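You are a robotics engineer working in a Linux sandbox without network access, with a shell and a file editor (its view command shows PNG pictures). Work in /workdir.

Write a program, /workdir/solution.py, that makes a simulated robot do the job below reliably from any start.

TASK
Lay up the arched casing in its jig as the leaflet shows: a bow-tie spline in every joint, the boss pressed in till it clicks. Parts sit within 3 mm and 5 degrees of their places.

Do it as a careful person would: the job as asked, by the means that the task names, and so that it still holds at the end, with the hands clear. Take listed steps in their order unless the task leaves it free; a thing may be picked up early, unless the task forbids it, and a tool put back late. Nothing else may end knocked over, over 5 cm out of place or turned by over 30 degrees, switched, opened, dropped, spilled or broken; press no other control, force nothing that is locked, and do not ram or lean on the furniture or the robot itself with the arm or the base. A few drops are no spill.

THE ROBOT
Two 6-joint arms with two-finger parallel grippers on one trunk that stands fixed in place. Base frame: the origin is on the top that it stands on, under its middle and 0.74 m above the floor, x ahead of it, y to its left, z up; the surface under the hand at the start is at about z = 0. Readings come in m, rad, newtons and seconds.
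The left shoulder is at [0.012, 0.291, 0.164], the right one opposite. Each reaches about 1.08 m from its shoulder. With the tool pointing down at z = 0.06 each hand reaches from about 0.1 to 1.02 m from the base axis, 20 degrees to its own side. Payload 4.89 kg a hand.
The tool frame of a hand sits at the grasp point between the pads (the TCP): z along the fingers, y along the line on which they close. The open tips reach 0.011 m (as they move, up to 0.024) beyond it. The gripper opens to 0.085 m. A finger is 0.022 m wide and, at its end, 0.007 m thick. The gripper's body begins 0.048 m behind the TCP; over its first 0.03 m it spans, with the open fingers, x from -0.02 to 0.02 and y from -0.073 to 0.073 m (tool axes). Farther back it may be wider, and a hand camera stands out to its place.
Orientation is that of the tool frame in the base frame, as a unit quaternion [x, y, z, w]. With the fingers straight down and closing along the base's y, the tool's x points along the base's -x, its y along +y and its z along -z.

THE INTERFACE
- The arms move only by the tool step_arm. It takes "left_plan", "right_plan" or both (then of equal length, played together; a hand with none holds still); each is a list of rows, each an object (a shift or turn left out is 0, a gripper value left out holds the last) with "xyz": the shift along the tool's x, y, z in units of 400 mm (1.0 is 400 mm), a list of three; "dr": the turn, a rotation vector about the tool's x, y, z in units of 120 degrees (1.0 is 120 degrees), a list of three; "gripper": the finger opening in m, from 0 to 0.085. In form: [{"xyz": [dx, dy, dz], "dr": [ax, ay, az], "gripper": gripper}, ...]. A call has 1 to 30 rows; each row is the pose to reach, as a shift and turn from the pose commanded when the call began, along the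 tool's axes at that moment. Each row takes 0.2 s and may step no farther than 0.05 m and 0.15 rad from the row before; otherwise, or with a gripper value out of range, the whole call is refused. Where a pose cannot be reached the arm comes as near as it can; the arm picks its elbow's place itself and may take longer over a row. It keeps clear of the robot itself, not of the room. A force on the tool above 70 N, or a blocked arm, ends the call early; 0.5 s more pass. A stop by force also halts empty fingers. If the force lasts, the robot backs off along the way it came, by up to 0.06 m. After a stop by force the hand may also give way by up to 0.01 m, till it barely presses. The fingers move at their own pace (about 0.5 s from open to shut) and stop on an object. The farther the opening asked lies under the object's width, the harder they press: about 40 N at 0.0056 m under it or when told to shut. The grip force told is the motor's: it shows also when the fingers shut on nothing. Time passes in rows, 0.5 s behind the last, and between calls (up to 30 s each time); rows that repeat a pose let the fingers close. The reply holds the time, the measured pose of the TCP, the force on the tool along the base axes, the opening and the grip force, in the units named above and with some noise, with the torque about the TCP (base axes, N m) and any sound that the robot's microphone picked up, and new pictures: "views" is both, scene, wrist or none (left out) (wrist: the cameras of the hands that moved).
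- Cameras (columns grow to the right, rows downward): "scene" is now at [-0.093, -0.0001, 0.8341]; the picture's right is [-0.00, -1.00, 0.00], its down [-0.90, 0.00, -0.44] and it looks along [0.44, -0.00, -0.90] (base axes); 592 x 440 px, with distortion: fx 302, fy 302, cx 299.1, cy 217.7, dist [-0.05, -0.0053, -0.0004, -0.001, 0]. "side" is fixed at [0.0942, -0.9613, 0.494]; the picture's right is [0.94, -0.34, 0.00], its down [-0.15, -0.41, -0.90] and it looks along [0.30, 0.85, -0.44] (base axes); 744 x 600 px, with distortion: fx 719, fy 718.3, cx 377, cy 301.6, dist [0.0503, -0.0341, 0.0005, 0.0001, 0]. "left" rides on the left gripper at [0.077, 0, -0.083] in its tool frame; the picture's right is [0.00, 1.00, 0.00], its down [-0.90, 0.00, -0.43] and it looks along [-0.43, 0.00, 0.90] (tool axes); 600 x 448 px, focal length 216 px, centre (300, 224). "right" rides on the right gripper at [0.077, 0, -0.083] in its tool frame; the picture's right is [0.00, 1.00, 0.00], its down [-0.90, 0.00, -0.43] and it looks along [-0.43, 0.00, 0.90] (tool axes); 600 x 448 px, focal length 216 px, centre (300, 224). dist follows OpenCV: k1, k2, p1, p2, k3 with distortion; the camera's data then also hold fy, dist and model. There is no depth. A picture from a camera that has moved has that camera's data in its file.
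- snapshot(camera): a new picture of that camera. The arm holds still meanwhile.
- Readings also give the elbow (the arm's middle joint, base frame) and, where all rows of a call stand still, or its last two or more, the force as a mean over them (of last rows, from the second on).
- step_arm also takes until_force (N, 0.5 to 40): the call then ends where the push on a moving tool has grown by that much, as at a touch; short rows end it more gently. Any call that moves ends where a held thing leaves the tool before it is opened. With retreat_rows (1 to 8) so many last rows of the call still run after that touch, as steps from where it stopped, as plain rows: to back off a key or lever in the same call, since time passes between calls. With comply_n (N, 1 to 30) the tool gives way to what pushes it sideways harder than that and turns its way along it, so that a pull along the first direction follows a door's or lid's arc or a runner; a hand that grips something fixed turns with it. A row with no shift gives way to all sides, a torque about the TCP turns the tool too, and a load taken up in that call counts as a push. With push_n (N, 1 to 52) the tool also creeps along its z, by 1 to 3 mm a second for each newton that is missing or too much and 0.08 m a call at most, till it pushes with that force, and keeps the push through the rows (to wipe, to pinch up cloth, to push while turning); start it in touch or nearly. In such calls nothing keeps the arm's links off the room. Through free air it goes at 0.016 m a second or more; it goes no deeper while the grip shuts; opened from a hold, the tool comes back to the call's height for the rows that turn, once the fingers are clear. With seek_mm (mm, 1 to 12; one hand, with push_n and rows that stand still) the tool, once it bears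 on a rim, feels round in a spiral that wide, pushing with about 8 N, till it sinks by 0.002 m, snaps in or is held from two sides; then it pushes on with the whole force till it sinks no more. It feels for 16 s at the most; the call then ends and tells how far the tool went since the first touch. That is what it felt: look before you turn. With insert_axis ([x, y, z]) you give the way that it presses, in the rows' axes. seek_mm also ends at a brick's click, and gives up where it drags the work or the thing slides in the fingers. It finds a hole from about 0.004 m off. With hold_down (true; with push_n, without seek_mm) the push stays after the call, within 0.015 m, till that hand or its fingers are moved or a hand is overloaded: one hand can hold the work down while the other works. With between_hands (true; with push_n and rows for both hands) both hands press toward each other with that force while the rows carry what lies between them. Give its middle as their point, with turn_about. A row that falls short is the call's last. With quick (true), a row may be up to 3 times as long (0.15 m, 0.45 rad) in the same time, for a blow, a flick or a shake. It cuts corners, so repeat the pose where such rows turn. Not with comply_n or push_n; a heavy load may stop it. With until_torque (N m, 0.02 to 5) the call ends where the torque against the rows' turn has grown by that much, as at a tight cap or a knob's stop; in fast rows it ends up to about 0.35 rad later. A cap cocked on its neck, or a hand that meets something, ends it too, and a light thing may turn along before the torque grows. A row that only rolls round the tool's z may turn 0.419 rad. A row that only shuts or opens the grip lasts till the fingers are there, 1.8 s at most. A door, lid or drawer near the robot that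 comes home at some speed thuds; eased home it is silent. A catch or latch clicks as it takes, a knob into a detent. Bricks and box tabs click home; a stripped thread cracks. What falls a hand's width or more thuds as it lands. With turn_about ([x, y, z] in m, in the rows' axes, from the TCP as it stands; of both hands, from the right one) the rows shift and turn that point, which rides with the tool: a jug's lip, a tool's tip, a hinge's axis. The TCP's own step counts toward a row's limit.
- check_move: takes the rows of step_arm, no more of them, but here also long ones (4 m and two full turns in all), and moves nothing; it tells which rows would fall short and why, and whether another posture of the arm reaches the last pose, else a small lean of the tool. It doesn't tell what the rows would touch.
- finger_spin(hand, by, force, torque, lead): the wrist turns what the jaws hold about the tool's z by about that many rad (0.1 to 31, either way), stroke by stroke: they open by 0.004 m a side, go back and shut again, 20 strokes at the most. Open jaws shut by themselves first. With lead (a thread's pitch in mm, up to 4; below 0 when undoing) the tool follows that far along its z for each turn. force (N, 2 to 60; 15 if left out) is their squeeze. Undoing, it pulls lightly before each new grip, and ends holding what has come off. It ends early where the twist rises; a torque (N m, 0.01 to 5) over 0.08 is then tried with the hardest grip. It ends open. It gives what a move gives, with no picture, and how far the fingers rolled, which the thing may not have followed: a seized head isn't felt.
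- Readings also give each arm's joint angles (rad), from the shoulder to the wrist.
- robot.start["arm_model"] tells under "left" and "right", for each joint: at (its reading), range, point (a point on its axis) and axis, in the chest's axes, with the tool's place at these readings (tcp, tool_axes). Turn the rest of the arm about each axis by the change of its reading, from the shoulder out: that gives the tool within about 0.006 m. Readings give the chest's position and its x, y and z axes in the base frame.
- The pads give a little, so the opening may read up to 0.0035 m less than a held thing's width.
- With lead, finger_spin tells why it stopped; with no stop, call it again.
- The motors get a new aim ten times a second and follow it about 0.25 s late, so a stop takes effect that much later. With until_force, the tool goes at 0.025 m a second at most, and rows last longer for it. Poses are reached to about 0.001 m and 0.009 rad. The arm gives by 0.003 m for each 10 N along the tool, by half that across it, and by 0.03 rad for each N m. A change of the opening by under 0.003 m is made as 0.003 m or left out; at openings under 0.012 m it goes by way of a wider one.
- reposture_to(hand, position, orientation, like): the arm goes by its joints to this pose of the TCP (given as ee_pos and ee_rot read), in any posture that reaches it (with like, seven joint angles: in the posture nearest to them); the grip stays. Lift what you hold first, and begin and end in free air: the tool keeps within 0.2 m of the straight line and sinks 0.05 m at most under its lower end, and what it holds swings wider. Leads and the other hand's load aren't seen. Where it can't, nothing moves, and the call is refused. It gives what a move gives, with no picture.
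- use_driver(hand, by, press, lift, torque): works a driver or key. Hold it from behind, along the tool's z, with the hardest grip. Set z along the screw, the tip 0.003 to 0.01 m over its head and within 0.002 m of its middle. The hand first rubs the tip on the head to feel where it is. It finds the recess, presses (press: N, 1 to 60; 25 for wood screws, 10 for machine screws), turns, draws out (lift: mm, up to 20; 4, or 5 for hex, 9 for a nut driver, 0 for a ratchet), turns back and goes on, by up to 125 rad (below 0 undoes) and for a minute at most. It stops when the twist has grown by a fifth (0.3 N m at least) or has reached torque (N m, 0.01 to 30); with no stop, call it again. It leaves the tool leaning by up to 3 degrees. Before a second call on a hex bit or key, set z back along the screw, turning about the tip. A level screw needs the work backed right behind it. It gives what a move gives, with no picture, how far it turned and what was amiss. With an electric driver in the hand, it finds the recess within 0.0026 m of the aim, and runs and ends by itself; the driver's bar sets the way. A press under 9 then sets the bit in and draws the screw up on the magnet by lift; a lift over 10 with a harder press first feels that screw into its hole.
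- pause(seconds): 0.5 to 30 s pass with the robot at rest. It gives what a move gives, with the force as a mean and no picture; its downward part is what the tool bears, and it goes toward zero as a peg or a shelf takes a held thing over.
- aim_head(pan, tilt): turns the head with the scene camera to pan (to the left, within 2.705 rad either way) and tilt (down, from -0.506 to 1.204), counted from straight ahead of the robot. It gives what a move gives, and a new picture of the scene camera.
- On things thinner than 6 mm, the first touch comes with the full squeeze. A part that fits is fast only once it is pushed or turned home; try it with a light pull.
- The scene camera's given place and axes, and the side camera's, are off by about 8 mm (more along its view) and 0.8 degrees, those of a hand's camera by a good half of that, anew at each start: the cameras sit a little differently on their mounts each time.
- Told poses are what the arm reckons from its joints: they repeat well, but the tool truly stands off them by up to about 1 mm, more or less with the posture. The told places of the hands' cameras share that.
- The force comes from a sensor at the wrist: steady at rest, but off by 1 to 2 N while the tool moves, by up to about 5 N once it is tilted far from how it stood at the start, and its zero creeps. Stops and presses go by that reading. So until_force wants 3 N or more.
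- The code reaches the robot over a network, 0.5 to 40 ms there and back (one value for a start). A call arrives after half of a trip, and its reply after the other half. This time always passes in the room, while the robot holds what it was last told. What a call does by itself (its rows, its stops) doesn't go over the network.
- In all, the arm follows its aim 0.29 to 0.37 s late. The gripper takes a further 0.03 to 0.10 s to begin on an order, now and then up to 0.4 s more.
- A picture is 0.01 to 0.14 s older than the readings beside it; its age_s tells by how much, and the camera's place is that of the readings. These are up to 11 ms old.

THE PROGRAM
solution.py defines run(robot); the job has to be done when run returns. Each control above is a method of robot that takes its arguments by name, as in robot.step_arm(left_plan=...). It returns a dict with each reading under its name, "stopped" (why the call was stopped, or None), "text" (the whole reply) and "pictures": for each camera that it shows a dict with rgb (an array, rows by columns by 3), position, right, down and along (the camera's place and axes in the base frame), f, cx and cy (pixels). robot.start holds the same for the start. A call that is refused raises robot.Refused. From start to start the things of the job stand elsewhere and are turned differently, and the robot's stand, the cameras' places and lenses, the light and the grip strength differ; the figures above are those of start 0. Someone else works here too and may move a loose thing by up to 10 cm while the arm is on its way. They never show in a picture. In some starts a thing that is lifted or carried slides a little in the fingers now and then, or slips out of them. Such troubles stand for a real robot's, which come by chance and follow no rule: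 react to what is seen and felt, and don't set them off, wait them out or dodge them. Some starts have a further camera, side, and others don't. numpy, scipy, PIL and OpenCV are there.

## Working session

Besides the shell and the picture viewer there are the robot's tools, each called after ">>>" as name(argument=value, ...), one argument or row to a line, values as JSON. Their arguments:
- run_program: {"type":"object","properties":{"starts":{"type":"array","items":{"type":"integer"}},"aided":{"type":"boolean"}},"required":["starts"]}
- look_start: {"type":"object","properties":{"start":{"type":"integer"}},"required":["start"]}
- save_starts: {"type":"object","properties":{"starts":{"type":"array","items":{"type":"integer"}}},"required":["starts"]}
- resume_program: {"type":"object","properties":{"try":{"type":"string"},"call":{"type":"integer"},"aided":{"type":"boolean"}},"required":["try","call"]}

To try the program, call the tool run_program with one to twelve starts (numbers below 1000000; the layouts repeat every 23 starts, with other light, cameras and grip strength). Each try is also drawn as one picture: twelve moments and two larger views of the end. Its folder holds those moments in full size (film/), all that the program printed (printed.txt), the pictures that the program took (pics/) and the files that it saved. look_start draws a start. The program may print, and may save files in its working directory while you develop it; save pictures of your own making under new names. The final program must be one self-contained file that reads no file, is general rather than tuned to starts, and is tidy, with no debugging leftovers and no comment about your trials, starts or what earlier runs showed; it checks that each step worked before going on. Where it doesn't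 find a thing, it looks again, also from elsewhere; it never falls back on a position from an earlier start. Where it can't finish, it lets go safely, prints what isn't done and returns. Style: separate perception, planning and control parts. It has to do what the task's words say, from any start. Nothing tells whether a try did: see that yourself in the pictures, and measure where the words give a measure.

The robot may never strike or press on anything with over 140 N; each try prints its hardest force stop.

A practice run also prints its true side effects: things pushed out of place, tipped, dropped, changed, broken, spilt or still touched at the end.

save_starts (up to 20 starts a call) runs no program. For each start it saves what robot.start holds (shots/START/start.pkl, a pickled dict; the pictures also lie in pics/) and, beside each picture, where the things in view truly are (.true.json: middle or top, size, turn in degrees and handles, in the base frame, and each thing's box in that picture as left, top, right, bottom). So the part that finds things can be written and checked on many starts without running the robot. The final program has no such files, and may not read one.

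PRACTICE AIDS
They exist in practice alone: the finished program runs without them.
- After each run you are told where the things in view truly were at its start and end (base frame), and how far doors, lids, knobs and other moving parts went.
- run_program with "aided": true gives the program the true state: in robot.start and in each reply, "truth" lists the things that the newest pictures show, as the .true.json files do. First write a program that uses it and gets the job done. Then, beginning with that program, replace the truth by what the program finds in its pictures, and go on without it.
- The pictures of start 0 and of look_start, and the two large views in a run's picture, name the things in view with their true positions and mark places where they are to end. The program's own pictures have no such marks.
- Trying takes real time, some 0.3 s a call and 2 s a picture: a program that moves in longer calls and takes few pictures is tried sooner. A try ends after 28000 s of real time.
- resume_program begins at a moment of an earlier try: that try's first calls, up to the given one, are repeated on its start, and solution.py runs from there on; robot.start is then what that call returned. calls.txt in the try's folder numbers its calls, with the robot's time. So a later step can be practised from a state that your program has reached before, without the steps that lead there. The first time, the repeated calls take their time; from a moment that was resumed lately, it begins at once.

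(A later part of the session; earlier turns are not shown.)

```bash
cd /workdir; cat src/40_world.py src/60_control.py
```

```text
CLOSE_VIEW = 0.25


def in_good_sight(eye, points):
    """Whether points on the table are near enough, and seen steeply enough, to tell parts apart."""
    rays = eye - points
    return (norm(rays, axis=-1) < 0.5) & (unit(rays)[..., 2] > 0.55)


def footprint_distance(thing, points):
    """How far points are from a thing's bounding box, seen from above."""
    local = apply(inv(thing.pose), points * [1, 1, 0] + thing.middle * UP)
    return norm(local - np.clip(local, thing.shape.low, thing.shape.high), axis=1)


def unlikeliness(part):
    """By how much a pose has to fit better than the upright one; an impost's plain underside fits too easily."""
    plain_side_up = part.shape is IMPOST and tilt_of(part.pose) > 135 * DEG
    return 0.08 * (not part.upright) + 0.12 * plain_side_up


class World:
    """What is known of the table: the jig, the leaflet, the parts, and where parts may still hide.

    loose: the parts that are not seated; strays: wood that was seen but not recognised; upset: the shapes
    of which a part may have fallen over; spots: points on the table, with the doubt that a part lies there;
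    earlier: the last few views from the hands.
    """

    def __init__(self, table, jig, leaflet):
        self.table, self.jig, self.leaflet = table, jig, leaflet
        self.slots, self.loose, self.strays, self.upset = make_slots(), [], [], set()
        self.blue, self.earlier = {}, []
        spots = plane_grid(table.min(0), table.max(0), 0.01, 0.0).reshape(-1, 3)
        self.spots = spots[[cv2.pointPolygonTest(table, tuple(spot[:2]), True) > 0.02 for spot in spots]]
        self.doubt = np.ones(len(self.spots))
        self.bare = np.zeros(len(self.spots), bool)

    def place_of(self, slot):
        return self.jig.pose @ slot.pose

    def placed(self):
        return [slot.part for slot in self.slots if slot.part]

    def things(self, without=None):
        return [thing for thing in [self.jig] + self.placed() + self.loose if thing is not without]

    def lacking(self):
        """The shapes of which fewer are known than the job needs."""
        return [shape for shape in PART_SHAPES if sum(part.shape is shape for part in self.loose)
                < sum(slot.shape is shape and not slot.part for slot in self.slots)]

    def rests_of(self, shape):
        """The ways in which a part of this shape may be lying."""
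        return shape.rests if shape in self.upset else shape.rests[:1]

    def same_part(self, part):
        """A part as it is known now, turned like its earlier record; None unless seen there from close by."""
        for other in self.loose:
            if other.shape is part.shape and other.seen_from < CLOSE_VIEW and norm(other.middle - part.middle) < 0.012:
                other.pose = min((other.pose @ twin for twin in part.shape.twins),
                                 key=lambda pose: norm(turn_between(pose, part.pose)))
                if norm(turn_between(other.pose, part.pose)) < 20 * DEG:
                    return other
        return None

    # ---- parts on the table --------------------------------------------------------------------------

    def signed_map(self, view, camera):
        """Per pixel: +1 for wood on the table, -1 for the bare table, 0 where the bare table cannot show."""
        blue = view.table_warmth()
        if blue is not None:
            self.blue.setdefault(camera, []).append(blue)
        if camera not in self.blue:
            return np.zeros_like(view.warmth)
        fixtures = [corners for thing in [self.jig, self.leaflet] + self.placed() for corners in thing.blocks]
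        hidden = view.covered | (view.outline([at_height(self.table, 0)]) == 0) | grown(view.outline(fixtures), 2)
        signed = np.clip((view.warmth - np.median(self.blue[camera]) - 0.25) / 0.1, -1, 1)
        return (signed * ~hidden).astype(np.float32)

    def unexplained(self, view, signed, slack):
        """A signed map with the known loose parts, and some pixels round them, taken out."""
        known = view.outline([corners for part in self.loose for corners in part.blocks])
        return signed * ~grown(known, slack)

    def read_overview(self, view):
        """Renew from a head picture where unknown parts may lie."""
        signed = self.unexplained(view, self.signed_map(view, "scene"), 6)
        wood, blue = (cv2.blur((sign * signed > 0.3).astype(np.float32), (7, 7)) for sign in (1, -1))
        pixels = view.project(self.spots)
        self.bare = view.sample(blue, pixels, 0) > 0.97
        self.doubt = np.where(view.sample(wood, pixels, 0) > 0.1, 10, np.where(self.bare, 0.02, 1.0))
        for thing in self.things() + [self.leaflet]:
            self.doubt[footprint_distance(thing, self.spots) < 0.005] = 0

    def read_close_view(self, view, hand):
        """Follow the known parts in a hand's picture, and add those that are new."""
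        signed = self.signed_map(view, hand)
        for part in list(self.loose):
            self._follow(view, signed, part)
        self.strays = []
        waiting = blobs_of(self.unexplained(view, signed, 3) > 0.3, 40)
        while waiting:
            blob = waiting.pop(0)
            patch = view.on_plane(np.argwhere(blob)[:, ::-1], 0.012)
            extent = np.ptp(patch, axis=0).max()
            if not 0.012 < extent < 0.3 or not in_good_sight(view.eye, patch.mean(0)):
                continue
            part = self._identify(view, signed, blob, [shape for shape in PART_SHAPES if shape.radius < extent])
            if part:
                self.loose = [other for other in self.loose if norm(other.middle - part.middle) > 0.018] + [part]
                waiting += blobs_of(blob & (self.unexplained(view, signed, 3) > 0.3), 60)
            elif np.median(view.warmth[blob]) > np.median(self.blue[hand]) + 0.52:
                self.strays.append(block(cv2.convexHull(patch[:, :2].astype(np.float32))[:, 0], 0, HEAD_TOP))
        seen = view.sample(signed, view.project(self.spots), 0) * in_good_sight(view.eye, self.spots)
        self.bare = (self.bare | (seen < -0.5)) & (seen < 0.5)
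        self.doubt[seen < -0.5] *= 0.01
        self.doubt[seen > 0] *= 0.5
        for part in self.loose:
            self.doubt[footprint_distance(part, self.spots) < 0.01] = 0
        self.earlier = self.earlier[-2:] + [view]

    def _follow(self, view, signed, part):
        """Measure a known part anew if this picture allows it, and forget it if it is no longer there."""
        judged, ground, _ = silhouette_check(view, signed, part)
        distance = norm(part.middle - view.eye)
        in_sight = in_good_sight(view.eye, part.middle)
        against_table = in_sight and judged > 0.6 and not part.raised
        uncovered = view.sample(view.covered, view.project(part.corners), True).mean() < 0.2
        if against_table and distance < max(1.2 * part.seen_from, CLOSE_VIEW):
            self.loose.remove(part)
            alike = [shape for shape in PART_SHAPES if 0.6 < shape.radius / part.shape.radius < 1.6]
            found = self._identify(view, signed, view.outline(part.blocks) > 0, alike, part)
            if found or (judged < 0.85 and ground < 0.15):
                self.loose.append(found or part)
        elif judged > 0.3 and ground > (0.45 if against_table else 0.8):
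            self.loose.remove(part)
        elif in_sight and distance < CLOSE_VIEW and uncovered:
            spread = FREE_SPREAD if part.raised else level_spread(0.002, 0.06)
            pose, support = fit_thing([view], part, self.things(part), spread, 0.004)
            if support > 0.5:
                part.pose, part.seen_from = pose, distance
            elif part.raised and support < 0.35:
                self.loose.remove(part)

    def _identify(self, view, signed, blob, shapes, expected=None):
        """The part on the table that best explains a blob, if any does."""
        signed = self.unexplained(view, signed, 1)
        guesses = [(score, shape, pose) for shape in shapes for rest in self.rests_of(shape)
                   for score, pose in silhouette_guesses(view, signed, blob, shape, [rest], shape.radius / 25)[:4]]
        least = max([0.5] + [score - 0.15 for score, _, _ in guesses])
        parts = [Thing(shape, pose) for score, shape, pose in guesses if score > least]
        found = []
        for part in parts + ([Thing(expected.shape, expected.pose)] if expected else []):
            part.pose, support = fit_thing([view], part, self.things(), level_spread(0.004, 0.12), 0.005)
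            part.seen_from = norm(part.middle - view.eye)
            judged, ground, clutter = silhouette_check(view, signed, part)
            mark = support - 2 * ground - 0.5 * clutter - unlikeliness(part)
            plain = judged > 0.5 if expected else judged > 0.65 and clutter < 0.15 + 3 * part.shape.radius
            if mark > 0.45 and plain and blob[view.outline(part.blocks) > 0].any():
                found.append((mark, part))
        if any(part.shape in self.upset for _, part in found):
            found = [(mark + self._borne_out(part), part) for mark, part in found]
        return max(found, key=lambda pair: pair[0])[1] if found else None

    def _borne_out(self, part):
        """How well the earlier views agree with a part's pose: from one side, fallen poses can look alike."""
        return sum(fit_thing([view], part, self.things(), level_spread(0.001, 0.05), 0.003)[1]
                   for view in self.earlier if in_good_sight(view.eye, part.middle))

    # ---- parts in and on the jig ---------------------------------------------------------------------

    def reddish_map(self, view):
        """Per pixel: +1 for unknown reddish or dark wood, -1 for what it may lie on, 0 where it cannot show."""
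        def pixels_of(things):
            return grown(view.outline([corners for thing in things for corners in thing.blocks]), 1)

        plate = pixels_of([self.jig]) & ~view.covered
        if plate.sum() < 2000:
            return np.zeros_like(view.warmth)
        red, warmth = (hue - np.median(hue[plate]) for hue in (view.colour @ np.float32([1, -2.1, 1]), view.warmth))
        signed = np.minimum((red - 0.12) / 0.04, (warmth + 0.4) / 0.08)
        placed, brightness = self.placed(), view.colour[..., 0]
        alike = [part for part in placed + self.loose if part.shape in (SPLINE, BOSS) or part not in placed]
        hidden = view.covered | (view.outline([at_height(self.table, 0)]) == 0) | pixels_of(alike + [self.leaflet])
        for part in placed:
            face = pixels_of([part]) & ~hidden
            if part.shape in (KEYSTONE, IMPOST) and face.any():
                signed[face] = (np.percentile(brightness[face], 70) - brightness[face] - 0.25) / 0.08
        return np.clip(signed, -1, 1) * ~hidden

    def find_on_jig(self, views, shape, centre):
        """Look near a point, in pictures from different sides, for a part that lies on the jig or against it."""
        maps = [self.reddish_map(view) for view in views]
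        floors = 0, JIG_TOP, JIG_FLOOR + THICK, JIG_FLOOR + HEAD_TOP
        guesses = [guess for view, signed in zip(views, maps) for floor in floors
                   for guess in self._guesses_on(floor, view, signed, shape, centre)]
        best, best_mark = None, 0.4
        for _, pose in sorted(guesses, key=lambda guess: -guess[0])[:60 if shape is SEGMENT else 24]:
            part = Thing(shape, pose)
            for _ in range(2):
                part.pose, support = fit_thing(views, part, self.things(), FREE_SPREAD, 0.004)
            judged, ground, clutter = np.transpose([silhouette_check(*pair, part) for pair in zip(views, maps)])
            doubt = 0.15 if shape is SEGMENT else (ground + 0.5 * clutter).mean() + (judged.min() < 0.2)
            mark = support - doubt - 0.03 * (not part.upright)
            if mark > best_mark and not self._intrudes(part):
                best, best_mark = part, mark
        if best:
            self.loose.append(best)

    def _guesses_on(self, floor, view, signed, shape, centre):
        """Scored poses for a part that rests on one level: a segment by its edges, the others by their colour."""
        def plausible(points):
            return np.abs(self._levels_under(points) - floor).min() < 0.01

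        if shape is SEGMENT:
            leans = [about(shape.centre, 0.25 * way) for way in (0 * UP, ALONG_X, -ALONG_X, ALONG_Y, -ALONG_Y)]
            return [(score, pose @ lean) for score, pose in outline_guesses(view, self.things(), centre, shape, floor)
                    if score > 0.2 and plausible(apply(pose, shape.corners)) for lean in leans]
        guesses, rests = [], shape.rests + shape.leans
        for blob in blobs_of(signed > 0.3, 100)[:3]:
            patch = view.on_plane(np.argwhere(blob)[::5, ::-1], floor + shape.centre[2])
            if np.ptp(patch, axis=0).max() < 0.2 and in_good_sight(view.eye, patch.mean(0)) and plausible(patch):
                guesses += silhouette_guesses(view, signed, blob, shape, rests, shape.radius / 20, floor)
        return [(score, pose) for score, pose in guesses if score > 0.4]

    def _intrudes(self, part):
        """Whether a part would take up the room of the jig, or of another part."""
        core = part.middle + np.array([0, 0.35, 0.7])[:, None, None] * (part.corners - part.middle)
        return any(other.shape.contains(apply(inv(other.pose), core)).any() for other in self.things())

    def _levels_under(self, points):
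        """The heights on which a part could rest at these points."""
        return np.max([(footprint_distance(thing, points) < 0.001) * thing.corners[:, 2].max()
                       for thing in [self.jig] + self.placed()], 0)

    def register(self, view, slot):
        """How far the jig appears moved in this view, judged near a slot by its edges and the parts in it."""
        move, support = fit_group([view], [self.jig] + self.placed(), self.loose, flat(*self.place_of(slot)[:3, 3]),
                                  [0.001, 0.001, 0.0005, 0.0015, 0.0015, 0.003], 0.002)
        return move if support > 0.3 else None

    def goal_for(self, view, slot, carried):
        """Where a part has to go as this view has it: its slot, shifted to suit the parts that it joins."""
        move = self.register(view, slot)
        if move is None:
            return None
        place = move @ self.place_of(slot)
        others = [Thing(thing.shape, move @ thing.pose) for thing in self.things()] + [carried]
        shifts = []
        for mate in slot.mates:
            guess = Thing(mate.shape, move @ mate.part.pose)
            pose, support = fit_thing([view], guess, others, level_spread(0.0003, 0.004), 0.0015)
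            if support > 0.3:
                mate.part.pose = inv(move) @ pose
            joint = blend(slot.pose, mate.pose, 0.7) if slot.shape is SEGMENT else slot.pose
            seen = inv(place) @ move @ mate.part.pose @ inv(mate.pose) @ joint
            shifts.append(seen[:3, 3] - (inv(slot.pose) @ joint)[:3, 3])
        shift = np.mean(shifts, 0) if shifts else np.zeros(3)
        return place @ (along_arch(shift[0]) if slot.shape is SEGMENT else flat(*shift[:2]))

    def inspect(self, view, slot, felt):
        """The part near a slot as this view shows it, or None; and whether it sits there properly.

        felt: the pose at which the hand left it.
        """
        move = self.register(view, slot)
        if move is None:
            return None, False
        others = [Thing(thing.shape, move @ thing.pose) for thing in self.things(slot.part)]
        place = self.place_of(slot)
        slid = [move @ place @ along_arch(by) for by in (0.003, -0.003) if slot.shape is SEGMENT]
        fits = [fit_thing([view], Thing(slot.shape, guess), others, [0.001, 0.001, 0.0005, 0.01, 0.01, 0.02], 0.003)
                for guess in [move @ place, felt] + slid]
        pose, support = max(fits, key=lambda fit: fit[1] + 0.04 * (fit is fits[0]))
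        if support < 0.35:
            return None, False
        part = Thing(slot.shape, inv(move) @ pose, norm(pose[:3, 3] - view.eye))
        askew = turn_between(place, part.pose) * [1, 1, slot.shape is not BOSS]
        return part, norm(part.pose[:3, 3] - place[:3, 3]) < 0.002 and norm(askew) < 3 * DEG

    def shows_seated(self, view, slot):
        """Whether a view shows, from close by, that a slot's part is still in its place."""
        return norm(slot.part.middle - view.eye) < CLOSE_VIEW and self.inspect(view, slot, slot.part.pose)[1]

# ======================================================================================================
# Control: turning poses into the robot's rows
# ======================================================================================================

class Driver:
    """Moves the hands through given tool poses, and keeps what they were last told and what was heard."""
    SHIFT_UNIT, TURN_UNIT, ROWS_PER_CALL = 0.4, 120 * DEG, 20

    def __init__(self, robot):
        self.robot, self.reading, self.sounds = robot, robot.start, []
        self.told = {hand: self.tool(hand) for hand in HANDS}

    def tool(self, hand):
        return rigid(self.reading[f"{hand}_ee_pos"], Rotation.from_quat(self.reading[f"{hand}_ee_rot"]).as_rotvec())

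    def posture(self, hand):
        return posture_for(hand, self.tool(hand))

    def gap(self, hand):
        return float(np.clip(self.reading[f"{hand}_finger_gap"], 0, WIDEST))

    def holding(self, hand):
        return self.gap(hand) > 0.006 and self.reading[f"{hand}_gripper_force"] > 5

    def picture(self, camera):
        return self.robot.snapshot(camera=camera)["pictures"][camera]

    def aim_head(self, pan, tilt):
        return self.robot.aim_head(pan=pan, tilt=tilt)["pictures"]["scene"]

    def can_reach(self, hand, tools):
        return "fall short" not in self.robot.check_move(**self._plan(hand, tools))["text"]

    def _plan(self, hand, tools, gap=None):
        """The argument of a call that leads a hand through some tool poses."""
        rows = [{"xyz": (np.round((inv(self.told[hand]) @ tool)[:3, 3], 4) / self.SHIFT_UNIT).tolist(),
                 "dr": (turn_between(self.told[hand], tool) / self.TURN_UNIT).tolist()} for tool in tools]
        return {f"{hand}_plan": rows if gap is None else [dict(row, gripper=float(gap)) for row in rows]}

    def _steps(self, hand, goals, step):
        """Poses that lead straight from goal to goal, no more than a step apart."""
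        tools = [self.told[hand]]
        for goal in goals:
            start = tools[-1]
            rows = int(max(norm(goal[:3, 3] - start[:3, 3]) / step, norm(turn_between(start, goal)) / 0.148)) + 1
            tools += [blend(start, goal, (k + 1) / rows) for k in range(rows)]
        return tools[1:]

    def move(self, hand, goals, step=0.02, gap=None, **options):
        """Go straight from pose to pose, at most a step per row; True if the last was reached without a stop."""
        tools = self._steps(hand, goals, step)
        for first in range(0, len(tools), self.ROWS_PER_CALL):
            rows = tools[first:first + self.ROWS_PER_CALL]
            self.reading = self.robot.step_arm(**self._plan(hand, rows, gap), **options)
            self.sounds += re.findall(r"snap|click|pop", "".join(re.findall(r"heard:.*", self.reading["text"])))
            tool = self.tool(hand)
            arrived = norm(tool[:3, 3] - rows[-1][:3, 3]) < 0.004 and norm(turn_between(tool, rows[-1])) < 0.04
            if self.reading["stopped"] or not arrived:
                self.told[hand] = tool
                return False
            self.told[hand] = blend(rows[-1], tool, 0.25)
        return True

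    def align(self, hand, goal):
        """Go to a nearby pose, and correct what the arm misses it by."""
        self.move(hand, [goal])
        for _ in range(2):
            miss = goal[:3, 3] - self.tool(hand)[:3, 3]
            if norm(miss[:2]) < 0.0006 or norm(miss) > 0.004:
                break
            self.move(hand, [moved(self.told[hand], 0.6 * miss)])

    def fingers(self, hand, gap):
        """Open or shut the fingers, again if a stop halts them; returns the opening that they come to."""
        if not self.move(hand, [self.told[hand]], gap=gap):
            self.move(hand, [self.told[hand]], gap=gap)
        return self.gap(hand)

    def press(self, hand, force, rows=4, slide=None, **options):
        """Push straight down with a force for some rows, and then keep the push through a slide, if one is given."""
        tool = self.told[hand]
        goals = [tool] * rows + ([] if slide is None else [moved(tool, slide)])
        self.move(hand, goals, 0.01, push_n=force, insert_axis=(-tool[2, :3]).tolist(), **options)
        self.told[hand] = self.tool(hand)
```

```bash
cd /workdir; cat src/50_plan.py
```

```text
# ======================================================================================================
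# Planning: free space, paths, viewpoints, and ways to pick a part up and put it down
# ======================================================================================================

PARKED = np.array([-2.85, 0.36, 0.32, 0.0, np.pi / 2, 0.0])
ROBOT_MARGIN = 0.04
STANDOFF = 0.06
RELEASE = 0.003
FASTEST = 0.049
LONGEST_DRAG = 0.13
TILTS = np.array([0, 10, -10, 20, -20, 30, -30, 38, -38, 45, -45, 52, -52, 60, -60]) * DEG
OWN_PAIRS = np.array([(a, b) for a in range(4, 12) for b in range(3)] + [(8, 3), (9, 3)]).T
MAST_LINK, MAST_RADIUS = np.array([[-0.08, 0, 0.1], [-0.13, 0, 0.85]]), 0.04


def segment_distance(a, b):
    """Least distances between line segments, given as arrays that end in (2 ends, 3 coordinates)."""
    u, v, w = a[..., 1, :] - a[..., 0, :], b[..., 1, :] - b[..., 0, :], a[..., 0, :] - b[..., 0, :]
    uu, uv, vv, uw, vw = ((p * q).sum(-1) for p, q in ((u, u), (u, v), (v, v), (u, w), (v, w)))
    s = np.clip((uv * vw - vv * uw) / np.maximum(uu * vv - uv ** 2, 1e-12), 0, 1)
    t = np.clip((uv * s + vw) / np.maximum(vv, 1e-12), 0, 1)
    s = np.clip((uv * t - uw) / np.maximum(uu, 1e-12), 0, 1)
    return norm(w + s[..., None] * u - t[..., None] * v, axis=-1)


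def surface_points(corners, spacing):
    """Points spread over the faces of an eight-cornered block."""
    ticks = [np.linspace(0, 1, int(side / spacing) + 2) for side in np.ptp(corners, 0)]
    shares = np.array(list(itertools.product(*ticks)))
    shares = shares[((shares == 0) | (shares == 1)).any(1)]
    return np.abs(shares[:, None] - box((1, 1, 1), (0, 0, 0))).prod(2) @ corners


@functools.lru_cache(maxsize=None)
def gripper_points(gap, spacing):
    """Points on the gripper: close-set on the fingers, sparser and with a margin on the rest."""
    blocks = gripper_blocks(gap)
    return np.vstack([surface_points(corners, spacing) for corners in blocks[:2]]
                     + [surface_points(box(corners.min(0) - 0.003, corners.max(0) + 0.003), 3 * spacing)
                        for corners in blocks[2:]])


class HeightMap:
    """How high things stand over each cell of the table and its surroundings."""
    CORNER, EXTENT = np.array([-0.6, -1.1]), np.array([1.7, 2.2])

    def __init__(self, cell, heights=None):
        self.cell = cell
        self.heights = np.zeros((self.EXTENT / cell).astype(int)[::-1], np.float32) if heights is None else heights

    def add(self, corners, margin=0.0):
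        """Enter a convex block, grown by a margin."""
        outline = (corners[:, None, :2] + arc(margin, 0, 2 * np.pi, 8)).reshape(-1, 2)
        cells = (outline - self.CORNER) / self.cell
        left, top = np.maximum(cells.min(0).astype(int) - 1, 0)
        right, bottom = np.maximum(cells.max(0).astype(int) + 2, 0)
        region = self.heights[top:bottom, left:right]
        if region.size:
            patch = np.zeros_like(region)
            fill(patch, cells - (left, top), float(corners[:, 2].max() + margin))
            np.maximum(region, patch, out=region)

    def widened(self, margin, least):
        """A coarser map that keeps a margin from everything, and a least height."""
        factor = round(0.005 / self.cell)
        heights = cv2.dilate(self.heights, np.ones((factor, factor), np.uint8))[::factor, ::factor]
        disc = cv2.getStructuringElement(cv2.MORPH_ELLIPSE, (2 * round(margin / 0.005) + 1,) * 2)
        return HeightMap(0.005, np.maximum(cv2.dilate(heights, disc) + 0.7 * margin, least))

    def clears(self, points):
        """For each batch of points, whether all of them are above the map."""
        cells = np.nan_to_num((points[..., :2] - self.CORNER) / self.cell + 0.5).astype(int)
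        cells = np.clip(cells, 0, np.array(self.heights.shape[::-1]) - 1)
        return (points[..., 2] > self.heights[cells[..., 1], cells[..., 0]] + 0.001).all(-1)


def sampled(hand, stops):
    """Postures through the stops, two to a row of the controller; None if some are out of reach."""
    postures = [stops[0][None]]
    for a, b in zip(stops, stops[1:]):
        arm = Arm(hand, np.linspace(a, b, 13))
        if not arm.reachable[1:].all():
            return None
        steps = inv(arm.tools[:-1]) @ arm.tools[1:]
        turns = np.arccos(np.clip((np.trace(steps, axis1=1, axis2=2) - 2) / 2, -1, 1))
        rows = np.ceil(12 * max(norm(steps[:, :3, 3], axis=1).max() / 0.045, turns.max() / 0.135,
                                np.abs(np.diff(arm.joints, axis=0)).max() / 0.2, 1e-3))
        postures.append(np.linspace(a, b, 2 * int(rows) + 1)[1:])
    return np.vstack(postures)


class Space:
    """Where one arm may go while the other is parked.

    target: a part that the fingers may come close to; away: a part to leave out because it is carried.
    Its maps: tight for the fingers at work, wide for the hand on its way, for_links for the arm.
    """

    def __init__(self, world, hand, target=None, away=None):
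        self.hand = hand
        self.other = Arm(HANDS[hand == "right"], PARKED)
        self.tight = HeightMap(0.001)
        self.tight.heights += 0.12
        open_ground = world.table + 0.08 * unit(world.table - world.table.mean(0))
        fill(self.tight.heights, (open_ground - HeightMap.CORNER) / 0.001, 0.0)
        self.tight.add(box((world.table[:, 0].max() + 0.05, -1.1, 0), (1.1, 1.1, 0.6)))
        for thing in world.things(away):
            margin = 0.003 if thing in world.loose and thing is not target else 0.001 * (thing is world.jig)
            for corners in thing.blocks:
                self.tight.add(corners, margin)
        for corners in world.strays:
            self.tight.add(corners)
        for corners in MAST_FOOT + [block(arm_foot(h)[:2] + arc(0.076, 0, 2 * np.pi, 16), 0, 0.06) for h in HANDS]:
            self.tight.add(corners, 0.005)
        depth, height = LEAFLET.corners[1, 1:]
        for low, high in itertools.pairwise(np.linspace(0, 1, 21) ** 2):
            step = box((LEAFLET.low[0], low * depth, 0), (*LEAFLET.high[:2], high * height))
            self.tight.add(apply(world.leaflet.pose, step), 0.003 + 0.01 * low)
        self.wide, self.for_links = self.tight.widened(0.02, 0.036), self.tight.widened(0.065, 0.05)

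    def robot_room(self, arm):
        """By how much each posture keeps more than the controller's margin from the robot itself."""
        a, b = OWN_PAIRS
        own = segment_distance(arm.links[:, a], arm.links[:, b]) - Arm.RADII[a] - Arm.RADII[b]
        fixed, radii = np.vstack([self.other.links[0, :4], MAST_LINK[None]]), np.r_[Arm.RADII[:4], MAST_RADIUS]
        foreign = segment_distance(arm.links[:, 2:, None], fixed) - Arm.RADII[2:, None] - radii
        return np.minimum(own.min(1), foreign.min((1, 2))) - ROBOT_MARGIN

    def room(self, postures, gap, roomy=False, load=None):
        """The room to the robot itself at each posture; -1 if out of reach or too near something else."""
        arm = Arm(self.hand, postures, gap)
        room = np.where(arm.reachable, self.robot_room(arm), -1)
        links = arm.links[:, 2:7, :1] + np.linspace(0.25, 1, 6)[:, None] * np.diff(arm.links[:, 2:7], axis=2)
        room[~self.for_links.clears(links.reshape(len(room), -1, 3) - 0.035 * UP)] = -1
        points = gripper_points(round(gap, 4), 0.012 if roomy else 0.004)
        points = points if load is None else np.vstack([points, load])
        left = np.flatnonzero(room > -0.02)
        room[left[~(self.wide if roomy else self.tight).clears(apply(arm.tools[left], points))]] = -1
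        return room

    def room_along(self, tools, gap):
        """The least room on the straight ways out from some tool poses."""
        room, ways = np.ones(len(tools)), way_out(tools)
        for share in (0, 1, 0.15, 0.35, 0.65):
            left = np.flatnonzero(room > -0.02)
            if len(left):
                postures = posture_for(self.hand, moved(tools[left], share * STANDOFF * ways[left]))
                room[left] = np.minimum(room[left], self.room(postures, gap))
        return room

    def path(self, start, end, gap, load=None):
        """Tool poses that lead from one posture to another, by the simplest free way; None if there is none."""
        ends = Arm(self.hand, [start, end], gap)
        allowed = min(0.0, self.robot_room(ends).min() - 0.003)
        marker = 0.1 * ALONG_X[None]
        for stops in self._detours(start, end):
            postures = sampled(self.hand, [start, *stops, end])
            if postures is None:
                continue
            tools = Arm(self.hand, postures).tools
            # Close to either end the hand may be among the things; in between it keeps well away from them.
            near = (norm(apply(tools, marker) - apply(ends.tools, marker)[:, 0], axis=2) < 0.07).any(1)
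            if near.all() or (self.room(postures[~near], gap, True, load) > 0.004).all():
                if (self.room(postures[near][1:], gap, False, load) > allowed).all():
                    return list(tools[2::2])
        return None

    @staticmethod
    def _detours(start, end):
        """Lists of postures to pass between two others: none, then over the top, then scattered ones."""
        def lifted(posture, height, reach=None):
            return np.r_[posture[0], reach or posture[1], max(posture[2], height), posture[3:]]

        yield []
        for height in (0.11, 0.15, 0.22, 0.3, 0.4):
            over_start, over_end = lifted(start, height), lifted(end, height)
            yield [over_start, over_end]
            for reach in (0.36, 0.5):
                drawn_in = [lifted(start, height, reach), lifted(end, height, reach)]
                yield drawn_in
                yield [over_start, *drawn_in, over_end]
        random = np.random.default_rng(0)
        for spread in np.linspace(0.3, 1.2, 120):
            scale = spread * np.array([0.3, 0.1, 0.1, 0.4, 0.4, 0.3])
            yield [posture + scale * (random.normal(size=6) + [0, 0, 1.2, 0, 0, 0]) for posture in (start, end)]


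def aimed(target, yaw, tilt, distance):
    """The tool pose whose camera sees a point from a distance, above the fingers in its picture."""
    tool = flat(yaw=yaw) @ rigid(turn=(0, np.pi + tilt, 0))
    sight = tool[:3, :3] @ [-np.sin(0.2), 0, np.cos(0.2)]
    return moved(tool, target - distance * sight - tool[:3, :3] @ CAMERA_IN_TOOL[:3, 3])


def viewpoints(space, targets, distances, tilts):
    """The free postures, and their tool poses, from which the hand's camera sees one of the targets."""
    tools = np.array([aimed(target, yaw, tilt, distance) for target in targets for distance in distances
                      for tilt in tilts for yaw in np.arange(12) * np.pi / 6])
    postures = posture_for(space.hand, tools)
    free = space.room(postures, WIDEST, True) > 0.01
    return postures[free], tools[free]


def calibration_postures(space, jig):
    """Postures that show the jig from two distances, with the hand turned as many ways as it can be."""
    chosen = []
    targets = apply(jig.pose, np.array([[x, 0.06, JIG_TOP] for x in (-0.08, 0, 0.08)]))
    for k, roll in enumerate((-2.6, -1.3, 0.0, 1.3, 2.6)):
        postures, tools = viewpoints(space, targets, [(0.19, 0.29)[k % 2]], [0, -0.3])
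        if len(postures):
            off_centre = norm(apply(tools, CAMERA_IN_TOOL[None, :3, 3])[:, 0, :2] - jig.middle[:2], axis=1)
            chosen.append(postures[np.argmin(np.abs(postures[:, 5] - roll) + 5 * off_centre)])
    return chosen


def search_views(space, world):
    """Postures for the next look for missing parts, best first, each with its worth and the spots it shows."""
    weights = world.doubt / world.doubt.sum()
    random = np.random.default_rng(len(world.loose))
    targets = world.spots[random.choice(len(weights), 14, p=weights)]
    samples = world.spots[random.choice(len(weights), 250, p=weights)]
    postures, tools = viewpoints(space, targets, [0.3], [0, 0.5, -0.5])

    def shown(posture, tool, spots):
        camera = tool @ CAMERA_IN_TOOL
        right, down, along = apply(inv(camera), spots).T
        rays = np.stack([spots, np.broadcast_to(camera[:3, 3], spots.shape)], 1)
        links = np.vstack([Arm(space.hand, posture).links[0, :3], space.other.links[0, :3]])
        framed = (np.abs(right) < 1.15 * along) & (np.abs(down + 0.35 * along) < 0.45 * along)
        return framed & in_good_sight(camera[:3, 3], spots) & (segment_distance(rays[:, None], links) > 0.1).all(1)

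    worth = np.array([shown(posture, tool, samples).mean() for posture, tool in zip(postures, tools)])
    return [(worth[k], postures[k], shown(postures[k], tools[k], world.spots)) for k in np.argsort(-worth)[:5]]


def way_out(tools):
    """The direction in which the tool leaves a part: between straight up and back along itself."""
    return unit(UP - tools[..., :3, 2])


def squeeze_cost(room):
    """How awkward it is that the arm has so little room to the robot itself."""
    return 400 * np.maximum(0.0, 0.008 - room)


def holds(part, end, floor, most_lean):
    """The ways to take a part so that the fingertips clear the ground now, and a floor once it has an end pose.

    Yields each grip with the tool's poses in the part's frame and their leans from the vertical.
    """
    lowest = part.corners[:, 2].min()
    for grip, clearance in itertools.product(part.shape.grips, (0.009, 0.003) if part.raised else (0.003,)):
        closing = grip.closing
        slope = abs(part.pose[2, :3] @ closing)
        if slope > 0.55 or abs(end[2, :3] @ closing) > 0.33:
            continue
        ground = lowest + clearance + slope * (grip.width / 2 + 0.007)
        down = unit(closing * (part.pose[2, :3] @ closing) - part.pose[2, :3])
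        tools, leans = [], []
        for y, tilt in itertools.product((closing, -closing), TILTS):
            z = np.cos(tilt) * down + np.sin(tilt) * np.cross(y, down)
            x = np.cross(y, z)
            sink = [-pose[2, :3] @ z for pose in (part.pose, end)]
            if min(sink) < np.cos(most_lean):
                continue
            depth = min((pose[2] @ np.r_[grip.centre, 1] - PAD_HALF_WIDTH * abs(pose[2, :3] @ x) - height) / rate
                        for pose, height, rate in zip((part.pose, end), (ground, floor), sink))
            if depth > -0.0045:
                tools.append(np.vstack([np.c_[x, y, z, grip.centre + (min(depth, 0.01) - tip_reach(grip.width)) * z],
                                        [0, 0, 0, 1]]))
                leans.append(np.arccos(min(*sink, 1)))
        if tools:
            yield grip, np.array(tools), np.array(leans)


def presses(space, point, leans):
    """The tool poses, with their costs and cheapest first, that put the shut fingertips on a point from above."""
    yaws, leans = np.array(list(itertools.product(np.arange(12) * np.pi / 6, leans))).T
    tools = np.array([flat(*point, yaw) @ rigid(turn=(0, np.pi + lean, 0))
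                      @ flat(PAD_HALF_WIDTH * np.sign(lean), 0, -tip_reach(0)) for yaw, lean in zip(yaws, leans)])
    room = space.room_along(moved(tools, 0.003 * UP), 0)
    costs = 6 * np.abs(leans) + squeeze_cost(room)
    return [(costs[k], tools[k]) for k in np.argsort(costs) if room[k] > 0]


def free_spots(world, part):
    """Bare places on the table with room round them for a part and the fingers, with their costs, handiest first."""
    spots = world.spots[world.bare]
    to_things = [footprint_distance(thing, spots) for thing in world.things(part) + [world.leaflet]]
    to_strays = [norm(spots - corners.mean(0) * [1, 1, 0], axis=1) - 0.03 for corners in world.strays]
    to_mast = norm(spots, axis=1) - 0.14
    to_edge = [cv2.pointPolygonTest(world.table, tuple(spot[:2]), True) for spot in spots]
    room = np.min([*to_things, *to_strays, to_mast, to_edge], 0) - part.shape.radius
    reach = np.min([norm(spots - arm_foot(hand), axis=1) for hand in HANDS], 0)
    way = norm(spots - part.middle * [1, 1, 0], axis=1)
    cost = 8 * way + 60 * np.maximum(0, 0.05 - room) + 20 * np.maximum(0, 0.33 - reach)
    usable = np.flatnonzero((room >= 0.015) & (reach >= 0.19) & (way >= 0.03))
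    order = usable[np.argsort(cost[usable])]
    return spots[order], cost[order]


def spread_out(spots, costs, spacing, most):
    """The first few spots, with their costs, that keep a spacing from each other."""
    chosen = []
    while len(spots) and len(chosen) < most:
        chosen.append((spots[0], costs[0]))
        apart = norm(spots - spots[0], axis=1) > spacing
        spots, costs = spots[apart], costs[apart]
    return chosen


# A way to move a part: the tool's pose in the part's frame, where the part goes, and the fingers' openings
# on it and before that. The kind is "seat" (into its slot), "shift" (to a free spot) or "drag" (fingers shut).
Carry = namedtuple("Carry", "cost kind hand hold goal width opening")


class Moves:
    """The ways in which one hand can move one part, each list cheapest first."""

    def __init__(self, world, hand, part):
        self.world, self.hand, self.part = world, hand, part
        self.without = Space(world, hand, away=part)
        self.beside = self.without if part.raised else Space(world, hand, target=part)

    def to_slot(self, slot):
        """The ways straight into a slot: with the fingertips low on the part, or higher where that is too tight."""
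        if not self.part.upright:
            return []
        place = self.world.place_of(slot)
        goal = moved(place, slot.shape.proud * UP)
        goals = [(goal @ flat(yaw=turn), 0) for turn in slot.shape.turns]
        low, high = (place[2, 3] + slot.shape.sunk + above for above in (0.0025, 0.0055))
        return (self._ending_at(self._picks("seat", goal, low, 40 * DEG), goals)
                or [carry._replace(cost=carry.cost + 8)
                    for carry in self._ending_at(self._picks("seat", goal, high, 40 * DEG), goals)])

    def to_table(self, held=None):
        """The ways to a free spot, where the part ends no more tilted than it is; held: the carry under way, if any."""
        part, found = self.part, []
        heading = np.arctan2(part.pose[1, 0], part.pose[0, 0])
        spots = spread_out(*free_spots(self.world, part), 0.05, 14)
        for rest in part.shape.rests:
            if spots and tilt_of(rest) < tilt_of(part.pose) + 40 * DEG:
                goals = [(flat(*spot, heading + turn) @ rest, cost + 0.3 * abs(turn) + 15 * tilt_of(rest))
                         for spot, cost in spots for turn in np.arange(-5, 7) * np.pi / 6]
                found += self._ending_at([held] if held else self._picks("shift", rest, 0.003, 62 * DEG)[:8], goals)
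        return sorted(found, key=lambda carry: carry.cost)

    def by_dragging(self):
        """The ways to slide the part to a free spot, for when the fingers cannot get round it."""
        part = self.part
        if part.raised or not part.upright:
            return []
        spots, costs = free_spots(self.world, part)
        shifts = spots - part.middle * [1, 1, 0]
        shares = np.linspace(0.1, 1, 10)[:, None]
        swept = part.corners + 0.002 * UP + shares[..., None] * shifts[:, None, None]
        free = (norm(shifts, axis=1) < LONGEST_DRAG) & self.without.tight.clears(swept).all(1)
        found = []
        for cost, tool in presses(self.beside, part.crown, np.arange(-4, 5) * 0.2)[:12]:
            hold = inv(part.pose) @ moved(tool, 0.003 * UP)
            for shift, spot_cost in spread_out(shifts[free], costs[free], 0.03, 6):
                tools = moved(np.tile(tool, (11, 1, 1)), np.vstack([[0], shares]) * shift - 0.001 * UP)
                if min(self.without.room(posture_for(self.hand, tools), 0).min(),
                       self.without.room_along(tools[-1:], 0)[0]) > 0:
                    found.append(Carry(cost + spot_cost + 2, "drag", self.hand, hold, moved(part.pose, shift), 0, 0))
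        return sorted(found, key=lambda carry: carry.cost)

    def has_room(self, carry):
        """Whether the fingers can come in round the part, and then shut on it, without touching anything else."""
        return self._pick_room((self.part.pose @ carry.hold)[None], carry.width, carry.opening)[0] > -0.002

    def _pick_room(self, tools, width, opening):
        room = self.beside.room_along(tools, opening)
        if (room > -0.002).any():
            room = np.minimum(room, self.without.room(posture_for(self.hand, tools), width))
        return room

    def _picks(self, kind, end, floor, most_lean):
        """The holds that the arm can reach, as carries without a goal yet."""
        found = []
        for grip, tools, leans in holds(self.part, end, floor, most_lean):
            for spare, penalty in ((0.013, 0), (0.006, 1)):
                opening = min(grip.width + spare, WIDEST)
                room = self._pick_room(self.part.pose @ tools, grip.width, opening)
                costs = grip.cost + penalty + 6 * leans + squeeze_cost(room)
                found += [Carry(costs[k], kind, self.hand, tools[k], None, grip.width, opening)
                          for k in np.flatnonzero(room > 0)]
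                tools, leans = tools[room <= 0], leans[room <= 0]
        return sorted(found, key=lambda carry: carry.cost)

    def _ending_at(self, picks, goals):
        """The carries that take these holds to these goals, which come with their costs."""
        found = []
        for carry in picks:
            tools = np.array([goal for goal, _ in goals]) @ carry.hold
            room = self.without.room_along(tools, carry.width + RELEASE)
            stretch = np.maximum(0, norm(tools[:, :3, 3] - arm_foot(self.hand), axis=1) - 0.7)
            costs = carry.cost + squeeze_cost(room) + 10 * stretch
            found += [carry._replace(cost=costs[k] + goals[k][1], goal=goals[k][0]) for k in np.flatnonzero(room > 0)]
        return sorted(found, key=lambda carry: carry.cost)


def alike(a, b):
    return norm(a[:3, 3] - b[:3, 3]) < 0.006 and norm(turn_between(a, b)) < 4 * DEG


def settled_hold(before, planned):
    """The hold after the fingers have shut: they centre and square the part, but do not move it along the pads."""
    slip = inv(planned) @ before
    return planned @ rigid(slip[:3, 3] * [1, 0, 1], turn_between(np.eye(4), slip) * [0, 1, 0])
```

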